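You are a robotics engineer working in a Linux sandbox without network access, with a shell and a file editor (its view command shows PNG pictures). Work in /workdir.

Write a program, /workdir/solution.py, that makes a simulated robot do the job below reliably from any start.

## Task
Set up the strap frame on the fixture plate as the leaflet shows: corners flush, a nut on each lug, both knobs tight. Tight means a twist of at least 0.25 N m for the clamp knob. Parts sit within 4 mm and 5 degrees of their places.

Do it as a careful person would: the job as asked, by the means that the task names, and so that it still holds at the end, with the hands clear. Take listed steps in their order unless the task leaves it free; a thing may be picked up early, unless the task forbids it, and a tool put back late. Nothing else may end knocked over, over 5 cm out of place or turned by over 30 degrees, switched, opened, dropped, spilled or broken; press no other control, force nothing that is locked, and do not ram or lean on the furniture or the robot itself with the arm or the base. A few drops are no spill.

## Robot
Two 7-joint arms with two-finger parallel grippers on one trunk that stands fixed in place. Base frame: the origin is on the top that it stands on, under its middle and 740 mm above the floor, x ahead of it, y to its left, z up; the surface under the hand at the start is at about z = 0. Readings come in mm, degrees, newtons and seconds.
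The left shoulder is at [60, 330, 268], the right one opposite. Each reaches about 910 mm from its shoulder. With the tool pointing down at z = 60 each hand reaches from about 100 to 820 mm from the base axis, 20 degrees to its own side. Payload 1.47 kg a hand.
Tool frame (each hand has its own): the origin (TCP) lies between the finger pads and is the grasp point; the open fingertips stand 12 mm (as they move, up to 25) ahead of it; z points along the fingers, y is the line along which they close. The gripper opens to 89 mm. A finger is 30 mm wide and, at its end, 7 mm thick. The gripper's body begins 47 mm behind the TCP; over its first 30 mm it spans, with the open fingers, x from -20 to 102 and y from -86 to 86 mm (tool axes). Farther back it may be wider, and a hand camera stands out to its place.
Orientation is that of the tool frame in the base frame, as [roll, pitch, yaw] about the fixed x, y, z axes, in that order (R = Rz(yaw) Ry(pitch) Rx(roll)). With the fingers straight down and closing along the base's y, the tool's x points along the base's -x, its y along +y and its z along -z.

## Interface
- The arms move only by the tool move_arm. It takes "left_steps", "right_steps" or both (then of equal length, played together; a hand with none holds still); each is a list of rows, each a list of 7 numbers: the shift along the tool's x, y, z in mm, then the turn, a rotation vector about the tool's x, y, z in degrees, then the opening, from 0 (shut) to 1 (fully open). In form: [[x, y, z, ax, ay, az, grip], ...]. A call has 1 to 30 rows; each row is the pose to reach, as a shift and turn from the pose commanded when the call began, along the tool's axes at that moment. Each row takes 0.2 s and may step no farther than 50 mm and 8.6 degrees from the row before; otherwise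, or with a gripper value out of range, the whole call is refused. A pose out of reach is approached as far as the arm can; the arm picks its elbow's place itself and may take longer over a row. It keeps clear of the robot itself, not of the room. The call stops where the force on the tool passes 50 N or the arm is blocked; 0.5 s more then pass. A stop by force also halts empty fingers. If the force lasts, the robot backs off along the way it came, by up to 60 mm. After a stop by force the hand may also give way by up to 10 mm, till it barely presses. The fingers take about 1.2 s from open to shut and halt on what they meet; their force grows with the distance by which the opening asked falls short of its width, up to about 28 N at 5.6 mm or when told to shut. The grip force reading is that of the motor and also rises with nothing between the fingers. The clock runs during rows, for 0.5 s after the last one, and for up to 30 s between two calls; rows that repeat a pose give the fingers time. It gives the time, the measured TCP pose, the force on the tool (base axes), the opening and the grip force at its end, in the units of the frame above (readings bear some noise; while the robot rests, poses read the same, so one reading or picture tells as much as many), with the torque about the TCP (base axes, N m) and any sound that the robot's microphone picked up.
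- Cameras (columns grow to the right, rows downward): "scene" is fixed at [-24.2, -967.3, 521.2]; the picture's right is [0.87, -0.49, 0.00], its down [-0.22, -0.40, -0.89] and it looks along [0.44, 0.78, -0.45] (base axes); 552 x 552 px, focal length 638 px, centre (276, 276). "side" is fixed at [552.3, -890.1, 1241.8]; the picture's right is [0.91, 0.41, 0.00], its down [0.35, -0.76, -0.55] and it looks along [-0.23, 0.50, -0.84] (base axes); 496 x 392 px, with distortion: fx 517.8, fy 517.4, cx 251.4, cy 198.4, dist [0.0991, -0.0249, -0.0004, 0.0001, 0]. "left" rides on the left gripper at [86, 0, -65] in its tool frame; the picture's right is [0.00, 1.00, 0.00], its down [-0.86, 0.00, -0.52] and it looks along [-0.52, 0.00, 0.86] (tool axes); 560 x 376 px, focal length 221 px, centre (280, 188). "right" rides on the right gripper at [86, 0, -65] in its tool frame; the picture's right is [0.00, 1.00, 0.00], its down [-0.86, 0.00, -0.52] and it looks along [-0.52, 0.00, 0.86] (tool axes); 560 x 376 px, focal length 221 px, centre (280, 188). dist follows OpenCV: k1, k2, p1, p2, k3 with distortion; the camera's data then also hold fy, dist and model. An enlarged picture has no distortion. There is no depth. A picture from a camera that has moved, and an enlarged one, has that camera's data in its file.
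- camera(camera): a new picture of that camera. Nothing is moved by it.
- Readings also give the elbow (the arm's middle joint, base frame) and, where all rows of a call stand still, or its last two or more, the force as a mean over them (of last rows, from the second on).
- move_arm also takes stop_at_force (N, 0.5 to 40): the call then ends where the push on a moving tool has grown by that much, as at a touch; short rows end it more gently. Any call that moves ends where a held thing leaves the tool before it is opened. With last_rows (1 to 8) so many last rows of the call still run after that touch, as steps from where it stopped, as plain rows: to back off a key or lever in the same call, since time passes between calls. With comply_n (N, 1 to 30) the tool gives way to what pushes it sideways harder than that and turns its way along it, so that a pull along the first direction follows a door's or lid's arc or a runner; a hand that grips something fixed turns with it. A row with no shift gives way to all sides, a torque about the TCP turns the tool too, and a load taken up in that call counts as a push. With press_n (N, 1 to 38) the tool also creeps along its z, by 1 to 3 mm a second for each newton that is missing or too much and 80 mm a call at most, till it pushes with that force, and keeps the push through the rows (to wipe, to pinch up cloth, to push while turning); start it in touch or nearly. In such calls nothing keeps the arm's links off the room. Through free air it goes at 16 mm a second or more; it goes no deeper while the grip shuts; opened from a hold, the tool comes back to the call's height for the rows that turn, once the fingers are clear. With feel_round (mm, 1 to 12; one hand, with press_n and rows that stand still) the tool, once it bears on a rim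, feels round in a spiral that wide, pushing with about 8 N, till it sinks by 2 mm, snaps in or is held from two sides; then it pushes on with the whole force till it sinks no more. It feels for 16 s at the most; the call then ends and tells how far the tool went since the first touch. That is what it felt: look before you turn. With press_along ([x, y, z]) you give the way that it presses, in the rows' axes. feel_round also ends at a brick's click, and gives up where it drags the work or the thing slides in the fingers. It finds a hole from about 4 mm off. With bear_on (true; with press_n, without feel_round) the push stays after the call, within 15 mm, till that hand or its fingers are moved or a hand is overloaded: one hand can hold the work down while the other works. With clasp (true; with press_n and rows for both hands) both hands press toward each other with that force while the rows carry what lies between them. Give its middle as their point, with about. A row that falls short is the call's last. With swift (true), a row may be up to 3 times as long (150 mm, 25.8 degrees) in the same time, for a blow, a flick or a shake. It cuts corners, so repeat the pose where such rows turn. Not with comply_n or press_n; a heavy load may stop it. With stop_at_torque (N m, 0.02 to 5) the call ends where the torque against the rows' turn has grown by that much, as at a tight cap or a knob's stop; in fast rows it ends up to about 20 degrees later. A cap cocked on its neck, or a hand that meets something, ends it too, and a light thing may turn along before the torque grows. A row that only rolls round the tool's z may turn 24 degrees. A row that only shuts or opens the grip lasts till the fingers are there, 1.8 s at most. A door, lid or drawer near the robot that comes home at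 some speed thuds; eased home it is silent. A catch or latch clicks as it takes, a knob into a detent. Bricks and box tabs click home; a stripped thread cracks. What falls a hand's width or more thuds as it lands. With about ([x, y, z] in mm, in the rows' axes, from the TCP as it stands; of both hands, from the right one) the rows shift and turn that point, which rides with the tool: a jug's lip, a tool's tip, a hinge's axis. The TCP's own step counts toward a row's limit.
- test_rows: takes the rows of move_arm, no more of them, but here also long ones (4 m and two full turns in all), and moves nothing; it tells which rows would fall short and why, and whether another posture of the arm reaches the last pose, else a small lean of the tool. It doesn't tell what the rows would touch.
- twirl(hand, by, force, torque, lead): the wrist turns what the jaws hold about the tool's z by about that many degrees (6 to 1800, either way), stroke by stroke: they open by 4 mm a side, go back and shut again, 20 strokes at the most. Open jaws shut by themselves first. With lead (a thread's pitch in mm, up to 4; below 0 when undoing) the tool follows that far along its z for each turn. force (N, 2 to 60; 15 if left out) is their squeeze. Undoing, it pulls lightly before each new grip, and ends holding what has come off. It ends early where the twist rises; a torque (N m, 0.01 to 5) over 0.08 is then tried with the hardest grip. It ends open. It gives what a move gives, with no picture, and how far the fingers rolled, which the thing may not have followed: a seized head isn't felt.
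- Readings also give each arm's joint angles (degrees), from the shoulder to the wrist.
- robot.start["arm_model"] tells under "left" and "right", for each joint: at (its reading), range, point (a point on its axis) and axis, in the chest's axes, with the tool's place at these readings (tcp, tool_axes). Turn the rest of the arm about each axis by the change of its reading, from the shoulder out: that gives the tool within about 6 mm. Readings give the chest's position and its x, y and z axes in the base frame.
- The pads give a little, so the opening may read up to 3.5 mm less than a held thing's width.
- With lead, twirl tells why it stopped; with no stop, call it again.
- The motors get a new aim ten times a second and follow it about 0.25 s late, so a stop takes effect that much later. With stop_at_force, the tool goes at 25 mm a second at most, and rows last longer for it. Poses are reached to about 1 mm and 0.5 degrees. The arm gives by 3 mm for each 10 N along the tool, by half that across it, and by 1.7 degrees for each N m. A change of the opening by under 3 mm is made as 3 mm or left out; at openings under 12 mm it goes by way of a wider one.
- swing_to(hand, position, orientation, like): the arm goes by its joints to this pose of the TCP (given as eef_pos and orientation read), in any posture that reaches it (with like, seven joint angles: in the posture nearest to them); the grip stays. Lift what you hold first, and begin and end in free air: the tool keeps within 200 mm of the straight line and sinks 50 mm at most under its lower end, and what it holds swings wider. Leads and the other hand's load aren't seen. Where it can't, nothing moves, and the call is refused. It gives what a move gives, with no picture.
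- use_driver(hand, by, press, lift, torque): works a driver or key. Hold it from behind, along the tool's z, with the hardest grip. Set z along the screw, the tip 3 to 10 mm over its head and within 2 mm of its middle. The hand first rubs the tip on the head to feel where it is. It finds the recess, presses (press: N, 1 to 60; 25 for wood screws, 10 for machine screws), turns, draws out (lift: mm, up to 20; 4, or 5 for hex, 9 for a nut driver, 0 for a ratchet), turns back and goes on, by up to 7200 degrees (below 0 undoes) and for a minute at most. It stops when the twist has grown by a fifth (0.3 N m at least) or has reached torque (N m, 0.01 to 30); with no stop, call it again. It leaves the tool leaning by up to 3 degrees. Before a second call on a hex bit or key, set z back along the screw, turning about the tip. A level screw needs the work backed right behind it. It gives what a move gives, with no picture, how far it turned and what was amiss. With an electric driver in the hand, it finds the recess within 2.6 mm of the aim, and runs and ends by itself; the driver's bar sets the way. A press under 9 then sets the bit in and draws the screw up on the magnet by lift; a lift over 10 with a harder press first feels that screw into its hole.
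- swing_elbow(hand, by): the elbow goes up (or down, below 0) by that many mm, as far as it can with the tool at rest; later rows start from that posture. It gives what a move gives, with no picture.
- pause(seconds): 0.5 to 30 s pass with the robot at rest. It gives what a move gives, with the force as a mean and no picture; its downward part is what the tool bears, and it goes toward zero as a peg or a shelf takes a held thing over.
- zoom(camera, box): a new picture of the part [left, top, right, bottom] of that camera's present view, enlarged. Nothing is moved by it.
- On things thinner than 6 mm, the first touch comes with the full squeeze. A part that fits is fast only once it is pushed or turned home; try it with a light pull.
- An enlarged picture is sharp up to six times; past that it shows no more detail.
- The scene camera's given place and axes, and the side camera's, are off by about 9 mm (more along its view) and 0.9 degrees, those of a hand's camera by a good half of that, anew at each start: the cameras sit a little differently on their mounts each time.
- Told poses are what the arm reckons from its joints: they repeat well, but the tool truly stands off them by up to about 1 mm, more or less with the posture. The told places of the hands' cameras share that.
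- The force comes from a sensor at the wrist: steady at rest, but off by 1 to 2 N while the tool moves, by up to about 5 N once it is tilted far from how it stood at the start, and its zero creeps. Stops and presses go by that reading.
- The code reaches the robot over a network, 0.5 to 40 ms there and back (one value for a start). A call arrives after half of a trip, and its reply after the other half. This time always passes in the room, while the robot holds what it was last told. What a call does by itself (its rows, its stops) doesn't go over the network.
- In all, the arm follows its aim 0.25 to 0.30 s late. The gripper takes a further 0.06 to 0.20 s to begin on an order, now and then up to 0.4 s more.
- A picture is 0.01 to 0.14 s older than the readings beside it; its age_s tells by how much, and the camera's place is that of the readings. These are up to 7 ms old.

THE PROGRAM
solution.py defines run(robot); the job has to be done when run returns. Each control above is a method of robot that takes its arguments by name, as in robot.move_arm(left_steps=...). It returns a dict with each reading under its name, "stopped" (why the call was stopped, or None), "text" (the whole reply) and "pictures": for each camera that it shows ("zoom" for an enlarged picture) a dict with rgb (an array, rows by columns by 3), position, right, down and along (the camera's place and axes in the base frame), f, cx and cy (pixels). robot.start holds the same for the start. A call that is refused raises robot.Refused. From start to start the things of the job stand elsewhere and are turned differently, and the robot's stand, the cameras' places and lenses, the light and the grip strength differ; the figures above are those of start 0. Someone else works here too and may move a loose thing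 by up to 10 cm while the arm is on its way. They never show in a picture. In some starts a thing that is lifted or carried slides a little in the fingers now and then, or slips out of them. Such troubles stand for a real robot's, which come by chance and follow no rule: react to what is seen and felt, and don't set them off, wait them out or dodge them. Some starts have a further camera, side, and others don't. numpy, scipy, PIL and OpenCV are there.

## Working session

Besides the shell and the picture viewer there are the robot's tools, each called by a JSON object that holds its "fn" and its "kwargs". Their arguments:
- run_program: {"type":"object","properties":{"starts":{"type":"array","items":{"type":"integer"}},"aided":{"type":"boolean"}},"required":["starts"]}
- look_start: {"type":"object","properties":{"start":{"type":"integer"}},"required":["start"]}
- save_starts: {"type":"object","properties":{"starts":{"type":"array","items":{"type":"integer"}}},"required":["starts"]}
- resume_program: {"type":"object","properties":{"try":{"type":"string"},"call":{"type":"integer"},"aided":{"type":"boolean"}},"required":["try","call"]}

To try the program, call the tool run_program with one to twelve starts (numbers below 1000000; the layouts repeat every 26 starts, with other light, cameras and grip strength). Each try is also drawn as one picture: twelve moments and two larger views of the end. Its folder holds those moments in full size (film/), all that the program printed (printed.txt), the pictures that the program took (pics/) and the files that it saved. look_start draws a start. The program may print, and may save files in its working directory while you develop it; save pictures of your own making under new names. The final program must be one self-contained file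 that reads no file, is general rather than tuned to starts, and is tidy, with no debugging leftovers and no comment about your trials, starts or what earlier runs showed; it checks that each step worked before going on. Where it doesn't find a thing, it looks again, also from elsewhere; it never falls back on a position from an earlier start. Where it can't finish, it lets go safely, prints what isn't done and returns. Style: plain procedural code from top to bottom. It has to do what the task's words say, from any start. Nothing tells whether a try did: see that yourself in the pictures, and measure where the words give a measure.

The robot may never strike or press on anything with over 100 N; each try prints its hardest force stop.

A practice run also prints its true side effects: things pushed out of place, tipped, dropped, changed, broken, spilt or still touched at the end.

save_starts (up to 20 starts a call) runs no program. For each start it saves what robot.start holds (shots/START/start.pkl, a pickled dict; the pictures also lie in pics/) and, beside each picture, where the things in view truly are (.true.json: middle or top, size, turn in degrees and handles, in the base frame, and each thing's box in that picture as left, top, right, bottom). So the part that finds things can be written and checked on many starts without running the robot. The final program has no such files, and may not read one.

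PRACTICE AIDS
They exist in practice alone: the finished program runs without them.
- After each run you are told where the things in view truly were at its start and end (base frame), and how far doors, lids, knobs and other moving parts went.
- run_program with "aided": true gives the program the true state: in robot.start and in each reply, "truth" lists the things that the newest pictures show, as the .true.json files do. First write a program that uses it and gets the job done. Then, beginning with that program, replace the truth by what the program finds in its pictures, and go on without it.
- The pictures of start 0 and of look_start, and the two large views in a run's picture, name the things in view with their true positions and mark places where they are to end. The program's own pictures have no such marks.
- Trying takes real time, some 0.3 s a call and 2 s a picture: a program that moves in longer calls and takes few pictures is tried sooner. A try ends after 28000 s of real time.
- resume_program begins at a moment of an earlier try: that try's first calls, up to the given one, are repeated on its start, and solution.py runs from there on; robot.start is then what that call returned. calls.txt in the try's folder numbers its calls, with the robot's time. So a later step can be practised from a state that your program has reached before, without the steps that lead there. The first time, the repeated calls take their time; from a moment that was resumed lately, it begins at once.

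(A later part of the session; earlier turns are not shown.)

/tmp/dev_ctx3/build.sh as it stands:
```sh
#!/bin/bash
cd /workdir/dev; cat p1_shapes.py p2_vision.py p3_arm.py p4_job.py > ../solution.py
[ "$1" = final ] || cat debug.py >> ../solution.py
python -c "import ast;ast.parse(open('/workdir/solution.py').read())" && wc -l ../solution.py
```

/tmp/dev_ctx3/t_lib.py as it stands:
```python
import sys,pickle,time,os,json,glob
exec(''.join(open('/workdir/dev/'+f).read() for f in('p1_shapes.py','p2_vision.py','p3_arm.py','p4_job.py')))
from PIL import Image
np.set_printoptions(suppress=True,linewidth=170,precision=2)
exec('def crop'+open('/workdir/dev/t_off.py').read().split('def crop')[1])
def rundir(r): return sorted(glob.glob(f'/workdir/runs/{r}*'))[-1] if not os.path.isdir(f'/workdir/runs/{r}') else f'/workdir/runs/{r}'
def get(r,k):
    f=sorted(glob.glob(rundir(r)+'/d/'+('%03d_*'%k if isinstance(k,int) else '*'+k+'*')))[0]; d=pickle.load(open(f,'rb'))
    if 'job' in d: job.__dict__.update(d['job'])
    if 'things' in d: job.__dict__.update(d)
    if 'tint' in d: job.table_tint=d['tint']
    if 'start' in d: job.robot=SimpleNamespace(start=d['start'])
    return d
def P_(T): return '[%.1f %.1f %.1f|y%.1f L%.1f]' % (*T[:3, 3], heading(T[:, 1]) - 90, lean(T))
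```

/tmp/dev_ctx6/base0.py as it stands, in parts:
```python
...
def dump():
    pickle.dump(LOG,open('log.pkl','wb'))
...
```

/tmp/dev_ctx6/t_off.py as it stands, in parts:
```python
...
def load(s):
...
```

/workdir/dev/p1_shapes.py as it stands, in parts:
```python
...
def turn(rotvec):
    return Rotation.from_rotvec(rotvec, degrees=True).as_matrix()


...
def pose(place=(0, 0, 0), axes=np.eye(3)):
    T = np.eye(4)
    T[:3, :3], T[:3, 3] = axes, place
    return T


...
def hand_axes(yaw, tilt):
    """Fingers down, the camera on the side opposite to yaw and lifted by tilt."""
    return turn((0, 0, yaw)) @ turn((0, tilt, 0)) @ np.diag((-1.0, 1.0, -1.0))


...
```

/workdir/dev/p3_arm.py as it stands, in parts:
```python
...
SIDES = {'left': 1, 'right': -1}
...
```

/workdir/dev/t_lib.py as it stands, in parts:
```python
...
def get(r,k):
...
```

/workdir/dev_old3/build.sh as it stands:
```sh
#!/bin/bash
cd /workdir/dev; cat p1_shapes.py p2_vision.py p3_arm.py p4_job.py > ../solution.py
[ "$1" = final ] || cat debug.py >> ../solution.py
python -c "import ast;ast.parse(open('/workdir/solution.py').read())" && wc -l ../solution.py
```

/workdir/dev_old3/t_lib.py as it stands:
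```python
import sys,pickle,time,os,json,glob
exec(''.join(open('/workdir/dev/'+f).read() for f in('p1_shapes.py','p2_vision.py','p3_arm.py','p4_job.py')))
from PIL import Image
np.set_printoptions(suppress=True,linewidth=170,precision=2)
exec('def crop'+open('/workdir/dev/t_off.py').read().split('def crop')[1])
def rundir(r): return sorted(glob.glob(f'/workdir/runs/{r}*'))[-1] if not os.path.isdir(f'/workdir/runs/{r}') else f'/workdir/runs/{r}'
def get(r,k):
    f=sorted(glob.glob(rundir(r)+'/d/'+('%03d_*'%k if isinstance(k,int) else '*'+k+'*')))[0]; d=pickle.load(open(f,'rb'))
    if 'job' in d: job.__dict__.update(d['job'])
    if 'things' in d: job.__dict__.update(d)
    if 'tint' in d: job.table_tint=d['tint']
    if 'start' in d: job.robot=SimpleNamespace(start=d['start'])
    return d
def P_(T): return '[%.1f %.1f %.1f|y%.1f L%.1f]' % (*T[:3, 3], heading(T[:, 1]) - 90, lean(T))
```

```bash
cd /workdir; grep " AT " runs/039_start22/say.txt; cat > /tmp/lim.py <<'E'
exec(open('/workdir/dev/t_lib.py').read())
import re
get('031_start22','stock'); get('031_start22',162)
data,st,ja=pickle.load(open('/workdir/runs/039_start22/limits.pkl','rb'))
base=np.array((60,-330,0)); rows=[]
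for hand,b,yaw,tilt,z,t in data:
    m=re.search(r'row ([\d, ]+) \(row (\d): ([^;]*); short by ([\d.]+) mm and ([\d.]+)',t)
    if not m: print('?',t); continue
    if m[2]!='3': continue
    r=50+float(m[4]); u=turn((0,0,b))@X; P=pose(base+r*u+z*Z,hand_axes(yaw,tilt))
    rows.append((hand,b,yaw,tilt,z,m[3],r,float(m[5]),P))
print(len(data),len(rows))
pickle.dump(rows,open('/tmp/lim.pkl','wb'))
for hand in SIDES:
  print(hand)
  for h,b,yaw,tilt,z,why,r,ang,P in sorted([x for x in rows if x[0]==hand],key=lambda x:(x[4],x[3])):
    d=lambda p: norm((P@(*p,1)-(60,-330,0,0))[:2])
    if z<50: print('b%4.0f dy%4.0f t%3.0f z%3.0f %s r%4.0f a%.0f | w150 %3.0f w250 %3.0f cam %3.0f'%(b,(yaw-b+90)%360-90,tilt,z,why[-5:],r,ang,d((0,0,-150)),d((0,0,-250)),d((86,0,-65))))
E
OMP_NUM_THREADS=1 python /tmp/lim.py | head -230
```

```text
   3     3 AT left True [59.2, 57.9, 1.5, 40.8, 16.3, 90.6, 61.9] [-86.1, -6.7, -3.6, 118.9, -0.4, 67.9, 80.2]
  17    93 AT right True [-87.1, -6.7, -2.6, 119.0, -0.3, 67.8, 80.3] [8.2, -16.5, 0.7, 143.9, 2.3, 72.4, 4.8]
357 346
left
b  35 dy 135 t-45 z 29  body r 109 a0 | w150 198 w250 265 cam 200
b  44 dy 134 t-44 z 29  body r 107 a0 | w150 195 w250 260 cam 197
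b  60 dy 171 t-44 z 29  body r  96 a0 | w150 199 w250 268 cam 202
b  11 dy 211 t-44 z 29  body r 109 a0 | w150 205 w250 272 cam 208
b  69 dy 133 t-42 z 29  body r 101 a0 | w150 185 w250 248 cam 191
b   4 dy 203 t-37 z 29  body r 105 a0 | w150 191 w250 250 cam 209
b  50 dy 124 t-37 z 29  body r 107 a0 | w150 174 w250 227 cam 190
b  16 dy 233 t-36 z 29  body r 112 a0 | w150 179 w250 232 cam 197
b  57 dy 138 t-35 z 29  body r 104 a0 | w150 177 w250 231 cam 197
b  27 dy 202 t-34 z 29  body r 101 a0 | w150 183 w250 238 cam 205
b  71 dy 130 t-31 z 29  body r 101 a0 | w150 162 w250 208 cam 189
b   6 dy 206 t-31 z 29  body r 106 a0 | w150 178 w250 227 cam 208
b   4 dy 210 t-29 z 29  body r 107 a0 | w150 173 w250 220 cam 206
b  12 dy 174 t-28 z 29  body r  99 a0 | w150 170 w250 218 cam 205
b  21 dy 219 t-27 z 29  body r 108 a0 | w150 165 w250 207 cam 202
b  45 dy 185 t-26 z 29  body r  94 a0 | w150 160 w250 204 cam 200
b  10 dy 185 t-26 z 29  body r  98 a0 | w150 163 w250 206 cam 203
b  27 dy 221 t-25 z 29  body r 107 a0 | w150 159 w250 198 cam 199
b  47 dy 189 t-25 z 29  body r  92 a0 | w150 154 w250 195 cam 197
b  71 dy 154 t-23 z 29  body r  97 a0 | w150 152 w250 190 cam 196
b  32 dy 132 t-22 z 29 r arm r 110 a0 | w150 153 w250 186 cam 195
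b  17 dy 134 t-20 z 29 r arm r 133 a0 | w150 172 w250 200 cam 217
b  45 dy 195 t-19 z 29  body r  95 a0 | w150 142 w250 173 cam 196
b  26 dy 216 t-15 z 29  body r 105 a0 | w150 139 w250 164 cam 195
b  69 dy 120 t-15 z 29  body r 124 a0 | w150 148 w250 167 cam 195
b  53 dy 166 t-12 z 29  body r 105 a0 | w150 136 w250 157 cam 201
b  78 dy 158 t-12 z 29  body r 104 a0 | w150 133 w250 153 cam 198
b  66 dy 236 t-11 z 29  body r 169 a0 | w150 186 w250 199 cam 237
b  21 dy 206 t-10 z 29 r arm r 125 a0 | w150 150 w250 166 cam 216
b  44 dy 237 t-10 z 29  body r 116 a0 | w150 132 w250 145 cam 187
b  49 dy 145 t -9 z 29 r arm r 112 a0 | w150 133 w250 147 cam 198
b  30 dy 201 t -9 z 29 r arm r 118 a0 | w150 141 w250 157 cam 210
b  65 dy 207 t -9 z 29  body r 109 a0 | w150 130 w250 144 cam 198
b  52 dy 162 t -9 z 29  body r 112 a0 | w150 133 w250 148 cam 204
b  48 dy 189 t -8 z 29  body r 112 a0 | w150 132 w250 146 cam 205
b  28 dy 209 t -7 z 29 r arm r 129 a0 | w150 146 w250 158 cam 216
b  41 dy 158 t -7 z 29 r arm r 122 a0 | w150 140 w250 151 cam 211
b  -1 dy 209 t -7 z 29 r arm r 170 a0 | w150 185 w250 195 cam 255
b  30 dy 142 t -7 z 29 r arm r 146 a0 | w150 160 w250 169 cam 227
b  39 dy 164 t -6 z 29 r arm r 126 a0 | w150 141 w250 151 cam 216
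b  56 dy 172 t -6 z 29  body r 115 a0 | w150 130 w250 141 cam 207
b  48 dy 164 t -5 z 29 r arm r 117 a0 | w150 131 w250 140 cam 207
b  53 dy 218 t -3 z 29  body r 116 a0 | w150 122 w250 127 cam 194
b   2 dy 124 t -3 z 29 r arm r 188 a0 | w150 192 w250 194 cam 249
b   6 dy 233 t -2 z 29 r arm r 185 a0 | w150 187 w250 189 cam 248
b  59 dy 140 t -1 z 29 r arm r 119 a0 | w150 121 w250 123 cam 194
b  61 dy -41 t 21 z 29  body r 116 a0 | w150 160 w250 192 cam  82
b   4 dy  26 t 21 z 29  body r 139 a0 | w150 190 w250 225 cam  92
b  -1 dy  39 t 25 z 29  body r 124 a0 | w150 178 w250 217 cam  91
b  69 dy -19 t 25 z 29  body r 124 a0 | w150 186 w250 228 cam  79
b  54 dy   3 t 29 z 29  body r 121 a0 | w150 193 w250 241 cam  77
b  41 dy  -9 t 32 z 29  body r 116 a0 | w150 195 w250 248 cam  78
b  71 dy  28 t 47 z 29  body r  95 a0 | w150 199 w250 272 cam  86
b  61 dy -20 t 49 z 29  body r 101 a0 | w150 211 w250 286 cam  94
b  31 dy  -2 t 50 z 29  body r 101 a0 | w150 216 w250 293 cam  96
b  34 dy  15 t 52 z 29  body r 102 a0 | w150 219 w250 297 cam 100
b  52 dy  -0 t 53 z 29  body r  98 a0 | w150 218 w250 299 cam  99
b  72 dy -41 t 54 z 29  body r 103 a0 | w150 210 w250 288 cam 105
b  34 dy   9 t 55 z 29  body r 101 a0 | w150 223 w250 305 cam 105
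b  52 dy  36 t 56 z 29  body r 107 a0 | w150 220 w250 301 cam 112
b  42 dy  49 t 57 z 29  body r 111 a0 | w150 216 w250 295 cam 116
b  69 dy 160 t-45 z 45  body r 109 a0 | w150 212 w250 282 cam 213
b  87 dy 138 t-43 z 45  body r 103 a0 | w150 191 w250 256 cam 196
b   5 dy 214 t-43 z 45  body r 119 a0 | w150 211 w250 276 cam 216
b  36 dy 185 t-39 z 45  body r 107 a0 | w150 200 w250 263 cam 215
b  32 dy 237 t-32 z 45  body r 116 a0 | w150 173 w250 219 cam 197
b  20 dy 205 t-31 z 45  body r 115 a0 | w150 188 w250 238 cam 217
b  39 dy 168 t-29 z 45  body r 109 a0 | w150 181 w250 230 cam 215
b  48 dy 180 t-26 z 45  body r 102 a0 | w150 169 w250 213 cam 208
b  32 dy 145 t-25 z 45  body r 113 a0 | w150 170 w250 210 cam 208
b  36 dy 163 t-23 z 45  body r 109 a0 | w150 165 w250 203 cam 211
b  46 dy 227 t-22 z 45  body r 110 a0 | w150 155 w250 189 cam 197
b  49 dy 226 t-22 z 45  body r 109 a0 | w150 153 w250 186 cam 196
b   8 dy 233 t-20 z 45  body r 115 a0 | w150 151 w250 178 cam 195
b  15 dy 226 t-15 z 45 r arm r 116 a0 | w150 147 w250 169 cam 199
b  46 dy 123 t-15 z 45 r arm r 125 a0 | w150 149 w250 168 cam 198
b  22 dy 234 t-14 z 45 r arm r 114 a0 | w150 139 w250 158 cam 190
b  44 dy 136 t-13 z 45 r arm r 121 a0 | w150 147 w250 165 cam 203
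b  46 dy 221 t-12 z 45  body r 106 a0 | w150 132 w250 150 cam 191
b  56 dy 169 t-12 z 45  body r 105 a0 | w150 135 w250 154 cam 201
b  42 dy 167 t -9 z 45 r arm r 111 a0 | w150 135 w250 151 cam 205
b   8 dy 239 t -2 z 45 r arm r 180 a0 | w150 183 w250 185 cam 238
b  21 dy 189 t -2 z 45 r arm r 167 a0 | w150 171 w250 173 cam 254
b  42 dy 158 t -1 z 45 r arm r 143 a0 | w150 145 w250 146 cam 226
b  55 dy  20 t 23 z 45  body r 132 a0 | w150 188 w250 226 cam  83
b  36 dy  -3 t 29 z 45  body r 123 a0 | w150 195 w250 242 cam  79
b  24 dy  10 t 29 z 45  body r 125 a0 | w150 196 w250 244 cam  82
b  13 dy  -3 t 29 z 45  body r 127 a0 | w150 199 w250 248 cam  83
b  29 dy  51 t 29 z 45  body r 116 a0 | w150 172 w250 215 cam  94
b  59 dy -35 t 33 z 45  body r 110 a0 | w150 183 w250 234 cam  82
b  61 dy -18 t 33 z 45 r arm r 112 a0 | w150 192 w250 247 cam  79
b  13 dy  30 t 35 z 45  body r 118 a0 | w150 197 w250 252 cam  91
b   6 dy  35 t 38 z 45  body r 119 a0 | w150 202 w250 261 cam  98
b  62 dy   0 t 40 z 45  body r 104 a0 | w150 199 w250 263 cam  79
b  45 dy   4 t 58 z 45  body r 107 a0 | w150 234 w250 318 cam 116
right
b -81 dy 204 t-44 z 29  body r  95 a0 | w150 195 w250 264 cam 198
b -10 dy 232 t-43 z 29  body r 113 a0 | w150 193 w250 256 cam 198
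b -65 dy 176 t-43 z 29  body r  91 a0 | w150 192 w250 260 cam 198
b  76 dy 136 t-42 z 29  body r  98 a0 | w150 183 w250 246 cam 190
b -35 dy 186 t-41 z 29  body r 100 a0 | w150 198 w250 264 cam 207
b -64 dy 223 t-39 z 29  body r 103 a0 | w150 184 w250 244 cam 196
b  67 dy 204 t-39 z 29  body r  92 a0 | w150 183 w250 245 cam 195
b -12 dy 215 t-38 z 29  body r 110 a0 | w150 193 w250 252 cam 208
b -58 dy 180 t-38 z 29  body r  94 a0 | w150 185 w250 246 cam 202
b  65 dy 179 t-37 z 29  body r  92 a0 | w150 183 w250 243 cam 200
b -51 dy 138 t-37 z 29  body r 103 a0 | w150 181 w250 237 cam 197
b -79 dy 164 t-37 z 29  body r  86 a0 | w150 174 w250 234 cam 192
b -90 dy 213 t-35 z 29  body r  94 a0 | w150 173 w250 229 cam 194
b -37 dy 142 t-35 z 29  body r 104 a0 | w150 180 w250 235 cam 200
b  48 dy 191 t-35 z 29  body r  92 a0 | w150 177 w250 235 cam 199
b   2 dy 147 t-34 z 29  body r 108 a0 | w150 185 w250 240 cam 207
b -30 dy 176 t-33 z 29  body r  96 a0 | w150 178 w250 232 cam 203
b -16 dy 156 t-33 z 29  body r 104 a0 | w150 181 w250 235 cam 207
b  51 dy 159 t-31 z 29  body r 101 a0 | w150 176 w250 227 cam 205
b -20 dy 163 t-30 z 29  body r 101 a0 | w150 175 w250 225 cam 206
b -45 dy 209 t-30 z 29  body r 104 a0 | w150 173 w250 221 cam 204
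b   1 dy 174 t-29 z 29  body r 100 a0 | w150 173 w250 221 cam 207
b  55 dy 224 t-29 z 29  body r 110 a0 | w150 170 w250 214 cam 201
b  62 dy 163 t-24 z 29 lder) r 100 a0 | w150 160 w250 201 cam 203
b  10 dy 123 t-24 z 29 lder) r 130 a0 | w150 170 w250 203 cam 207
b  24 dy 146 t-22 z 29 lder) r 118 a0 | w150 167 w250 202 cam 212
b -77 dy 151 t-21 z 29  body r  94 a0 | w150 144 w250 180 cam 192
b   7 dy 175 t-21 z 29 lder) r 116 a0 | w150 168 w250 203 cam 219
b  76 dy 147 t-20 z 29 lder) r  97 a0 | w150 144 w250 177 cam 192
b -57 dy 159 t-20 z 29 lder) r  98 a0 | w150 147 w250 180 cam 198
b -58 dy 158 t-20 z 29 lder) r  98 a0 | w150 146 w250 179 cam 197
b  67 dy 153 t-19 z 29 lder) r  98 a0 | w150 144 w250 176 cam 195
b  46 dy 143 t-19 z 29  body r 106 a0 | w150 149 w250 179 cam 198
b  69 dy 210 t-19 z 29  body r 103 a0 | w150 147 w250 178 cam 198
b  79 dy 149 t-18 z 29  body r 106 a0 | w150 149 w250 179 cam 201
b -95 dy 147 t-17 z 29  body r 115 a0 | w150 153 w250 179 cam 207
b  46 dy 122 t-16 z 29 lder) r 134 a0 | w150 159 w250 179 cam 205
b  29 dy 153 t-16 z 29  body r 116 a0 | w150 153 w250 179 cam 210
b -92 dy 172 t-16 z 29 lder) r 110 a0 | w150 150 w250 177 cam 210
b  74 dy 163 t-15 z 29  body r 118 a0 | w150 155 w250 180 cam 215
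b  11 dy 181 t-14 z 29  body r 116 a0 | w150 153 w250 178 cam 215
b  26 dy 190 t-13 z 29 lder) r 122 a0 | w150 156 w250 178 cam 220
b -25 dy 224 t-13 z 29  body r 140 a0 | w150 166 w250 185 cam 222
b -71 dy 183 t-13 z 29  body r 127 a0 | w150 160 w250 182 cam 225
b   5 dy 150 t-12 z 29 lder) r 133 a0 | w150 161 w250 181 cam 223
b -31 dy 217 t-12 z 29  body r 138 a0 | w150 164 w250 183 cam 224
b  77 dy 158 t-11 z 29 lder) r 134 a0 | w150 162 w250 181 cam 227
b -75 dy 181 t-10 z 29  body r 139 a0 | w150 166 w250 184 cam 235
b -79 dy 207 t -9 z 29  body r 155 a0 | w150 177 w250 192 cam 244
b  27 dy 125 t -8 z 29 lder) r 158 a0 | w150 171 w250 181 cam 226
b  43 dy 218 t -8 z 29  body r 158 a0 | w150 175 w250 187 cam 239
b -92 dy 226 t -8 z 29  body r 167 a0 | w150 182 w250 193 cam 242
b  10 dy 226 t -6 z 29 lder) r 158 a0 | w150 169 w250 176 cam 231
b -23 dy 204 t -5 z 29 lder) r 158 a0 | w150 170 w250 177 cam 244
b  -2 dy 238 t -4 z 29 lder) r 170 a0 | w150 176 w250 180 cam 231
b  40 dy 127 t -4 z 29 lder) r 170 a0 | w150 176 w250 180 cam 235
b  64 dy 210 t -3 z 29 lder) r 170 a0 | w150 176 w250 180 cam 251
b -15 dy 179 t -2 z 29 lder) r 170 a0 | w150 176 w250 179 cam 258
b -45 dy 149 t -2 z 29  body r 191 a0 | w150 195 w250 197 cam 270
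b  60 dy 144 t -1 z 29  body r 182 a0 | w150 184 w250 186 cam 258
b  75 dy 193 t -1 z 29  body r 182 a0 | w150 184 w250 185 cam 267
b -21 dy -46 t 21 z 29  body r 116 a0 | w150 158 w250 188 cam  87
b -95 dy  57 t 22 z 29  body r 110 a0 | w150 148 w250 179 cam  92
b -76 dy -46 t 27 z 29  body r 113 a0 | w150 168 w250 210 cam  87
b -88 dy  38 t 30 z 29  body r 106 a0 | w150 171 w250 218 cam  77
b -39 dy -46 t 30 z 29  body r 113 a0 | w150 173 w250 219 cam  89
b -42 dy  42 t 32 z 29  body r 110 a0 | w150 177 w250 227 cam  85
b -86 dy -54 t 37 z 29  body r 100 a0 | w150 169 w250 223 cam  86
b -98 dy -47 t 37 z 29  body r  98 a0 | w150 173 w250 230 cam  81
b  20 dy -49 t 51 z 29  body r 113 a0 | w150 209 w250 282 cam 111
b -41 dy  57 t 56 z 29  body r 110 a0 | w150 206 w250 283 cam 113
b  50 dy 139 t-45 z 45  body r 113 a0 | w150 205 w250 271 cam 206
b  39 dy 141 t-44 z 45  body r 116 a0 | w150 207 w250 273 cam 210
b  62 dy 150 t-41 z 45  body r 110 a0 | w150 202 w250 265 cam 210
b  42 dy 159 t-35 z 45  body r 113 a0 | w150 196 w250 252 cam 217
b  56 dy 190 t-34 z 45  body r 101 a0 | w150 185 w250 241 cam 208
b -33 dy 226 t-34 z 45  body r 116 a0 | w150 185 w250 236 cam 206
b -99 dy 136 t-32 z 45  body r 100 a0 | w150 167 w250 217 cam 192
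b  61 dy 162 t-32 z 45  body r 107 a0 | w150 185 w250 237 cam 212
b   7 dy 165 t-32 z 45  body r 113 a0 | w150 191 w250 244 cam 219
b -48 dy 180 t-32 z 45  body r 104 a0 | w150 183 w250 235 cam 211
b -93 dy 200 t-30 z 45  body r  98 a0 | w150 171 w250 221 cam 202
b  24 dy 224 t-30 z 45  body r 116 a0 | w150 177 w250 222 cam 206
b  -9 dy 185 t-29 z 45  body r 108 a0 | w150 180 w250 228 cam 214
b  20 dy 198 t-25 z 45  body r 109 a0 | w150 171 w250 214 cam 212
b  84 dy 140 t-25 z 45  body r 109 a0 | w150 163 w250 202 cam 202
b  87 dy 130 t-25 z 45  body r 118 a0 | w150 166 w250 202 cam 203
b -82 dy 223 t-23 z 45  body r 100 a0 | w150 149 w250 185 cam 191
b -98 dy 173 t-23 z 45  body r  93 a0 | w150 150 w250 188 cam 197
b  36 dy 220 t-22 z 45 lder) r 122 a0 | w150 168 w250 202 cam 212
b -91 dy 178 t-21 z 45  body r  89 a0 | w150 142 w250 178 cam 192
b  76 dy 204 t-21 z 45  body r  94 a0 | w150 144 w250 178 cam 193
b -61 dy 131 t-19 z 45  body r 106 a0 | w150 144 w250 172 cam 190
b  11 dy 140 t-12 z 45 lder) r 123 a0 | w150 148 w250 165 cam 207
b  65 dy 176 t-12 z 45 lder) r 112 a0 | w150 142 w250 163 cam 209
b -41 dy 207 t -7 z 45 lder) r 146 a0 | w150 162 w250 174 cam 233
b -60 dy 179 t -3 z 45 lder) r 166 a0 | w150 173 w250 178 cam 255
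b  -6 dy 124 t -2 z 45  body r 182 a0 | w150 185 w250 187 cam 243
b -78 dy 220 t -2 z 45 lder) r 170 a0 | w150 174 w250 176 cam 244
b   4 dy  31 t 28 z 45  body r 125 a0 | w150 189 w250 234 cam  89
b  38 dy  52 t 28 z 45  body r 119 a0 | w150 172 w250 214 cam  98
b -86 dy  32 t 30 z 45  body r 112 a0 | w150 179 w250 227 cam  79
b   4 dy -52 t 33 z 45  body r 118 a0 | w150 179 w250 227 cam  99
b -93 dy -41 t 36 z 45  body r 103 a0 | w150 180 w250 236 cam  82
b -76 dy -53 t 56 z 45  body r 107 a0 | w150 207 w250 285 cam 110
```

```bash
cd /workdir && ls dev && cat dev/build.sh && cat dev/resume.txt; wc -l dev/p*.py
```

```text
base0.py
build.sh
collect.py
debug.py
drops.off
ed.py
ev.sh
ev2.sh
exp1.py
exp2.py
exp3.py
fits.py
kin0.py
lint.py
log.sh
p1_shapes.py
p2_vision.py
p2b_search.py
p2c_find.py
p3_arm.py
p4_job.py
probe.py
resume.txt
span.sh
t_all.py
t_cal.py
t_cand.py
t_carry.py
t_chain.py
t_data.py
t_edge.py
t_feat.py
t_find.py
t_geo.py
t_grip.py
t_hold.py
t_lib.py
t_map.py
t_off.py
t_plan.py
t_reach.py
t_reg.py
t_reg2.py
t_rev.py
t_seat.py
t_shape.py
t_show.py
t_steps.py
t_take.py
vis.py
#!/bin/bash
cd /workdir/dev; cat p1_shapes.py p2_vision.py p2b_search.py p2c_find.py p3_arm.py p4_job.py > ../solution.py
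[ "$1" = final ] || cat debug.py >> ../solution.py
python -c "import ast;ast.parse(open('/workdir/solution.py').read())" && wc -l ../solution.py
031_start22 161
  256 dev/p1_shapes.py
  373 dev/p2_vision.py
  121 dev/p2b_search.py
  121 dev/p2c_find.py
  399 dev/p3_arm.py
  760 dev/p4_job.py
    3 dev/probe.py
 2033 total
```

```bash
cd /workdir && cat dev/p3_arm.py
```

```text
# ---------------------------------------------------------------- the arms' reach and room

SIDES = {'left': 1, 'right': -1}
FULL_OPENING = 89
HIGH = 150
TALLEST_PART = 50


def chain(hand, angles):
    """For rows of joint angles: the tool's poses, and a point and the axis of each joint."""
    model, n = job.robot.start['arm_model'][hand], len(angles)
    axes, place = np.tile(np.eye(3), (n, 1, 1)), np.tile(job.robot.start['chest position'], (n, 1))
    points, hinges = [], []
    for point, hinge, change in zip(np.array(model['point']), np.array(model['axis']), (angles - model['at']).T):
        points.append(axes @ point + place)
        hinges.append(axes @ hinge)
        axes = axes @ turn(np.outer(change, hinge / norm(hinge)))
        place = points[-1] - axes @ point
    poses = np.tile(np.eye(4), (n, 1, 1))
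    poses[:, :3, :3], poses[:, :3, 3] = axes @ np.transpose(model['tool_axes']), axes @ model['tcp'] + place
    return poses, np.stack(points, 1), np.stack(hinges, 1)


def shoulder(hand):
    return np.add(job.robot.start['chest position'], job.robot.start['arm_model'][hand]['point'][0])


def postures(hand, poses, seeds=None):
    """Joint angles with the elbow up for tool poses, and how far each keeps from its ends (below 0: out of reach)."""
    model, poses = job.robot.start['arm_model'][hand], np.array(poses)
    low, high = (np.array(model['range']) + (4, -4)).T
    angles = seeds
    if seeds is None:
        angles = np.tile((0.0, -10, 0, 50, 0, 60, 0), (len(poses), 1))
        angles[:, 0] = heading((poses[:, :3, 3] - 150 * poses[:, :3, 2] - shoulder(hand)).T) * model['axis'][0][2]
        reached, _, hinges = chain(hand, angles)
        have, want = reached[:, :3, 1], poses[:, :3, 1]
        angles[:, 6] = heading(((have * want).sum(1), (np.cross(have, want) * hinges[:, 6]).sum(1)))
    for k in range(45):
        reached, points, hinges = chain(hand, angles)
        miss = np.hstack([(poses - reached)[:, :3, 3] / 300,
                          np.radians(rotvec_of(poses[:, :3, :3] @ reached[:, :3, :3].transpose(0, 2, 1)))])
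        rates = np.concatenate([np.cross(hinges, reached[:, None, :3, 3] - points) / 300, hinges], 2)
        solve = rates @ inv(rates.transpose(0, 2, 1) @ rates + 1e-3 * np.eye(6))
        ease = 0.3 * (np.clip(angles, low + 15, high - 15) - angles) - angles * (0, 0, 0.15, 0, 0.05, 0, 0)
        ease = np.radians(ease) * (k < 35)
        step = np.degrees(np.einsum('nij,nj->ni', solve, miss - np.einsum('nij,ni->nj', rates, ease)) + ease)
        angles = np.clip(angles + step / np.maximum(1, np.abs(step).max(1, keepdims=True) / 15), low, high)
    room = np.minimum(angles - low, high - angles).min(1)
    return angles, np.where((norm(miss, axis=1) < 0.003) & links_clear(hand, reached, points), room, -1)


def links_clear(hand, poses, points):
    """Whether the forearm, the wrist and the camera keep off the bench, the other arm and the tall things."""
    wrist = [points[:, 6], poses[:, :3] @ (0, 0, -260, 1)]
    links = np.concatenate([np.linspace(points[:, 3], points[:, 4], 6), wrist])
    other, = (shoulder(name)[:2] for name in SIDES if name != hand)
    clear = ((links[..., 2] > 110) & (norm((links[..., :2] - other) / (210, 165), axis=2) > 1)).all(0)
    clear &= norm(((poses @ job.lens[hand]['mount'][:, 3])[:, :2] - other) / (160, 125), axis=1) > 1
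    for thing in job.things:
        if thing['kind'] in ('leaflet', 'stand', 'wall'):
            clear &= (depth_in(thing, links) < -65).all(0)
    return clear


def all_but(*left_out):
    return without(job.things, *left_out)


def obstacles(*left_out):
    points = np.vstack([skin_points(thing) for thing in all_but(*left_out)])
    return by_y(points[points[:, 2] > 1])


def clearance(T, boxes, points, bench=0):
    """The least distance of boxes that ride on a pose from points, sorted by y, and from the bench, up to 30."""
    boxes = np.array(boxes)
    middles, halves = boxes.mean(1), (boxes[:, 1] - boxes[:, 0]) / 2
    centres, spans = apply(T, middles), halves @ np.abs(T[:3, :3].T)
    low, high = (centres - spans).min(0), (centres + spans).max(0)
    least = min(30, low[2] - bench)
    if least > 0:
        points = points[slice(*np.searchsorted(points[:, 1], (low[1] - least, high[1] + least)))]
        local = apply(inv(T), points[((points > low - least) & (points < high + least)).all(1)])
        local = local[((local > boxes.min((0, 1)) - least) & (local < boxes.max((0, 1)) + least)).all(1)]
        outside = np.maximum(np.abs(local - middles[:, None]) - halves[:, None], 0)
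        least = min(least, np.sqrt(np.einsum('ijk,ijk->ij', outside, outside).min(initial=1e6)))
    return least


def hand_room(hand, T, points, bench=0):
    """The clearance of a hand at a pose, with its present opening and with what it holds."""
    width = job.reading[hand + '_grip_width']
    room = clearance(T, finger_boxes(width, width) + BODY_BOXES, points, bench)
    if job.held:
        room = min(room, clearance(T @ job.held['in_hand'], [SHAPES[job.held['kind']]['bounds']], points, bench))
    return room


# ---------------------------------------------------------------- moving

def call(control, **arguments):
    reply = getattr(job.robot, control)(**arguments)
    job.reading.update(reply)
    return reply


def tool(hand):
    axes = Rotation.from_euler('xyz', job.reading[hand + '_orientation'], degrees=True).as_matrix()
    return pose(job.reading[hand + '_eef_pos'], axes)


def over(hand, T):
    return tool(hand)[2, 3] - T[2, 3]


def steps_through(poses, step=45):
    """The poses after the first, with as many between them as it takes to make each step fit a row."""
    steps = []
    for last, T in zip(poses, poses[1:]):
        shift, twist = (T - last)[:3, 3], rotvec_of(T[:3, :3] @ last[:3, :3].T)
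        n = int(max(norm(shift) / step, norm(twist) / 8)) + 1
        steps += [pose(last[:3, 3] + part * shift, turn(part * twist) @ last[:3, :3])
                  for part in np.arange(1, n + 1) / n]
    return steps


def rows_through(hand, poses, step=45):
    rows = inv(job.aim[hand]) @ np.array(steps_through([job.aim[hand], *poses], step))
    grip = job.opening[hand] / FULL_OPENING
    return {hand + '_steps': np.array([[*row[:3, 3], *rotvec_of(row[:3, :3]), grip] for row in rows]).tolist()}


def can_follow(hand, poses):
    return 'short' not in job.robot.test_rows(**rows_through(hand, poses))['text']


def settle(hand, T, reply):
    """Notes where a move has left the hand and checks that it still has its load. Tells whether it got there."""
    distance, angle = apart(tool(hand), T)
    arrived = not reply['stopped'] and distance < 2.5 and angle < 2
    job.aim[hand] = T if arrived else tool(hand)
    if job.held:
        job.held['pose'] = tool(hand) @ job.held['in_hand']
        if job.reading[hand + '_grip_width'] < max(job.held['width'] - 4.5, 0.6) or 'left the' in str(reply['stopped']):
            load, job.held = job.held, None
            load['sure'] = 0
            raise Trouble(f"the {load['kind']} has slipped out of the fingers")
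    return arrived


def move(hand, *poses, step=45, **options):
    return settle(hand, poses[-1], call('move_arm', **rows_through(hand, poses, step), **options))


def feel(hand, T, force, step=2.5):
    """Goes slowly to a pose, or till the hand or its load touches something."""
    start, way = job.aim[hand][:3, 3], (T - job.aim[hand])[:3, 3]
    arrived = move(hand, T, step=max(step, norm(way) / 25), stop_at_force=force)
    if not arrived:
        job.aim[hand] = pose(start + way * ((tool(hand)[:3, 3] - start) @ way) / (way @ way), T[:3, :3])
    return arrived


def centre_on(hand, T):
    """Takes out what the joints fall short of a pose, sideways."""
    for _ in range(3):
        miss = (T - tool(hand))[:2, 3]
        if norm(miss) < 0.55 or not feel(hand, flat(*0.7 * miss) @ job.aim[hand], 6):
            return


def set_grip(hand, width):
    job.opening[hand] = min(width, FULL_OPENING)
    move(hand, job.aim[hand])


def swing(hand, T, angles):
    orientation = Rotation.from_matrix(T[:3, :3]).as_euler('xyz', degrees=True)
    reply = call('swing_to', hand=hand, position=T[:3, 3].tolist(), orientation=orientation.tolist(),
                 like=angles.tolist())
    call('pause', seconds=0.5)
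    return settle(hand, T, reply)


def clear_swing(hand, start, end, points):
    """Poses and joint angles along a swing between two postures. None if something is in its way."""
    path = np.linspace(start, end, 12 * (int(abs(end[0] - start[0]) / 65) + 1) + 1)
    poses, joints, _ = chain(hand, path)
    fouls = ~links_clear(hand, poses, joints)
    if fouls[fouls.argmin():].any():
        return None
    gaps = [hand_room(hand, P, points) for P in poses]
    if min(gaps) < min(22, gaps[0] - 3, gaps[-1] - 3) or min(gaps[2:]) <= 0:
        return None
    return list(zip(poses[12:-1:12], path[12:-1:12]))


def aloft(hand, T, part):
    """The pose that lies this part of the way from T to the open space over the bench, fingers down."""
    out = (np.clip(T[0, 3], 290, 400), T[1, 3]) - shoulder(hand)[:2]
    place = (*shoulder(hand)[:2] + out / norm(out) * np.clip(norm(out), 320, 540), 350)
    righting = np.degrees(np.cross(T[:3, 2], (0, 0, -1)))
    return pose(T[:3, 3] + part * (place - T[:3, 3]), turn(part * righting) @ T[:3, :3])


def route_to(hand, T, by_open_space):
    """The poses and joint angles of the fewest swings that take a hand to a pose. None if there is no way."""
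    here, points, legs = tool(hand), obstacles(job.held), {}
    out = T[:2, 3] + here[:2, 3] - 2 * shoulder(hand)[:2]
    stops = [here, raised(here, 90), aloft(hand, here, 0.45), aloft(hand, here, 1),
             pose((*shoulder(hand)[:2] + 380 * out / norm(out), 350), hand_axes(heading(out) + 180, 0)),
             aloft(hand, T, 1), aloft(hand, T, 0.45), raised(T, 90), T]
    angles, room = postures(hand, stops)
    angles[0] = job.reading[hand + '_joint angles']

    def leg(a, b):
        if (a, b) not in legs:
            legs[a, b] = clear_swing(hand, angles[a], angles[b], points) if min(room[b], room[8]) >= 0 else None
        return legs[a, b]

    for between in (picked for n in range(6) for picked in combinations(range(1, 8), n)):
        route = list(zip((0, *between), (*between, 8)))
        if (not by_open_space or {3, 5} <= set(between)) and all(leg(a, b) is not None for a, b in route):
            return [stop for a, b in route for stop in leg(a, b) + [(stops[b], angles[b])]]
    return None


def travel(hand, T):
    """Takes a hand through free air to a pose. Tells whether it got there."""
    for by_open_space in (False, True):
        route = route_to(hand, T, by_open_space)
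        try:
            return bool(route) and all(swing(hand, *stop) for stop in route)
        except job.robot.Refused:
            continue
    return False


def track(hand, start, end):
    """Points along a way over the bench that shuns the plate, the tall things, the other arm and the ends of
    this one's reach, and the toll for passing each."""
    xs, ys = (np.arange(low, high, 15.0) for low, high in BENCH)
    cells = np.array([(x, y) for x in xs for y in ys])
    from_plate, from_tall = (15 * distance_transform_edt(relief(things, xs, ys) < height).ravel()
                             for things, height in ((job.things[:1], 1), (all_but(job.held), 88)))
    own, other = (norm(cells - shoulder(name)[:2], axis=1) for name in sorted(SIDES, key=lambda name: name != hand))
    toll = (1 + 9 * ramp(from_plate, 30, 0) + 2 * ramp(from_plate - SHAPES[job.held['kind']]['radius'], 35, 0)
            + 10 * ramp(from_tall, 130, 60) + 20 * ramp(np.abs(own - 475), 225, 325) + 30 * ramp(other, 310, 190))
    tree = cKDTree(cells)
    links = tree.sparse_distance_matrix(tree, 36, output_type='coo_matrix')
    links.data *= toll[links.row] + toll[links.col]
    first, last = tree.query([start, end])[1]
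    onward, way = dijkstra(links, indices=last, return_predecessors=True)[1], [first]
    while way[-1] != last:
        way.append(onward[way[-1]])
    return np.vstack([start, cells[way[1:-1]], end]), toll[[first, *way[1:-1], last]]


def attitude(hand, T):
    """How far a hand is turned from facing away from its shoulder, and how it leans besides."""
    yaw = heading(T[:, 1]) - 90
    return ((yaw - heading(T[:3, 3] - shoulder(hand))) % 360, *rotvec_of(hand_axes(yaw, 0).T @ T[:3, :3]))


def low_path(hand, T):
    """Poses that take the load to just over T, no higher than need be. None if there is no room for that."""
    here, points, poses = job.aim[hand], obstacles(job.held), []
    places, toll = track(hand, here[:2, 3], T[:2, 3])
    before, after, turned = np.array(attitude(hand, here)), attitude(hand, T), np.cumsum([0, *toll[1:] ** -2])
    stations = np.hstack([places, before + np.outer(turned / turned[-1], after - before)])
    rows = np.arange(len(places)) + turned / turned[-1] * norm(after - before) / 7
    margin = 12 + SHAPES[job.held['kind']]['radius'] / 7
    for x, y, yaw, *leaning in np.transpose([np.interp(np.linspace(0, rows[-1], int(rows[-1]) + 2), rows, values)
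                                             for values in stations.T]):
        P = pose((x, y, 0), hand_axes(yaw + heading((x, y) - shoulder(hand)[:2]), 0) @ turn(leaning))
        while (room := hand_room(hand, P, points, TALLEST_PART)) < margin:
            P = raised(P, margin + 2 - room)
            if P[2, 3] > 220:
                return None
        poses.append(P)
    poses = np.array(poses)
    poses[[0, -1], 2, 3] = np.maximum(poses[[0, -1], 2, 3], (here[2, 3], T[2, 3]))
    poses[:, 2, 3] = maximum_filter1d(poses[:, 2, 3], 5)
    return poses if postures(hand, poses)[1].min() >= 0 else None


def carry(hand, T):
    """Takes the load low and round the work to just over a pose. Tells whether it got there."""
    path = low_path(hand, T)
    if path is None or not move(hand, path[0], step=25):
        return False
    steps = steps_through(path)
    return all(can_follow(hand, steps[k:k + 20]) and move(hand, *steps[k:k + 20]) for k in range(0, len(steps), 20))


def overhead(T):
    """The pose in free air from which a hand comes down to T."""
    rise, back = max(0, HIGH - T[2, 3]), -T[:2, 2]
    return flat(*back * 0.6 * rise * min(1, 0.5 / max(norm(back), 0.01))) @ backed(T, rise)


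def rise(hand):
    """Straight up off the work, then on into free air."""
    T = job.aim[hand]
    if T[2, 3] < 120:
        move(hand, backed(T, min(50, HIGH - T[2, 3])), overhead(T), step=25)


def park(hand):
    rise(hand)
    set_grip(hand, 0)
    side = SIDES[hand]
    rest = pose(shoulder(hand) + (0, side * 440, -8), hand_axes(-10 * side, 0))
    if not (travel(hand, rest) or travel(hand, rest)):
        raise Trouble(f'the {hand} arm has no way to its rest')


def use(hand):
    """Gives this hand the bench; the other one waits at its side."""
    for other in job.out - {hand}:
        park(other)
    job.out = {hand}


# ---------------------------------------------------------------- looking

def zoom(hand, corners):
    return job.robot.zoom(camera=hand, box=[float(value) for value in corners])['pictures']['zoom']


def view_of(hand, picture):
    return make_view(picture, hand, tool(hand), job.reading[hand + '_grip_width'])


def wide_view(hand):
    return view_of(hand, zoom(hand, (0, 0, *job.lens[hand]['size'])))


def panorama(hand):
    """The whole view at twice the size, joined from four enlarged pictures."""
    wide, (w, h) = wide_view(hand)['rgb'], job.lens[hand]['size'] // 2
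    corners = [(x, y) for y in (0, h) for x in (0, w)]
    pictures = [zoom(hand, (x, y, x + w, y + h)) for x, y in corners]
    tiles = [cv2.convertScaleAbs(picture['rgb'], alpha=wide[y:y + h, x:x + w].mean() / picture['rgb'].mean())
             for picture, (x, y) in zip(pictures, corners)]
    return view_of(hand, dict(pictures[0], rgb=np.vstack([np.hstack(tiles[:2]), np.hstack(tiles[2:])])))


def close_view(hand, thing, margin=8):
    """An enlarged picture of a thing and the margin round it."""
    lens = dict(job.lens[hand], eye=tool(hand) @ job.lens[hand]['mount'] @ job.camera_fix[hand])
    corners = apply(thing['pose'], SHAPES[thing['kind']]['corners'])
    uv = pixels(lens, box(*np.transpose([corners.min(0) - margin, corners.max(0) + margin])))
    low, high = np.clip(uv.min(0), 0, lens['size']), np.clip(uv.max(0), 0, lens['size'])
    half = lens['size'] / 2 * np.clip(((high - low) / lens['size']).max(), 0.2, 1)
    middle = np.clip((low + high) / 2, half, lens['size'] - half)
    return view_of(hand, zoom(hand, (*middle - half, *middle + half)))


def look_from(hand, eye, yaw, tilt):
    """Brings the camera to a place, or to the nearest one that it can take. Tells whether it got there."""
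    out = np.subtract(eye[:2], shoulder(hand)[:2])
    poses, points = [], obstacles()
    for lift, least in ((0, 250), (0, 330), (70, 330)):
        for aside in (0, 20, -20, 40, -40):
            axes = hand_axes(yaw + aside, tilt)
            place = (*shoulder(hand)[:2] + out / norm(out) * max(norm(out), least), eye[2] + lift)
            poses.append(pose(place - axes @ job.lens[hand]['mount'][:3, 3], axes))
    usable = [T for T, room in zip(poses, postures(hand, poses)[1])
              if room > 6 and T[2, 3] > 120 and hand_room(hand, T, points) > 25]
    return any(travel(hand, T) for T in usable[:3])


def look_round(hand, point, distance, take, stops=((45, 25), (140, 5), (225, 22), (310, 5))):
    """Views of a point from several sides."""
    use(hand)
    rise(hand)
    set_grip(hand, 0)
    views = []
    for side, tilt in stops:
        yaw = heading(point - shoulder(hand)) + side
        if look_from(hand, point - distance * hand_axes(yaw, tilt) @ (-0.42, 0, 0.91), yaw, tilt):
            views.append(take(hand))
    return views


def look_over_side(hand, aside=0):
    """Views of this hand's half of the bench."""
    use(hand)
    rise(hand)
    set_grip(hand, 0)
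    views, middle = [], job.things[0]['pose'][1, 3]
    for x, y, yaw, tilt in ((300, 170, 0, 38), (300, 470, 0, 38), (450, 440, 180, 27), (400, 160, 180, 27)):
        if look_from(hand, (x, middle + SIDES[hand] * (y - aside), 400), yaw + aside, tilt):
            views.append(panorama(hand))
    return views
```

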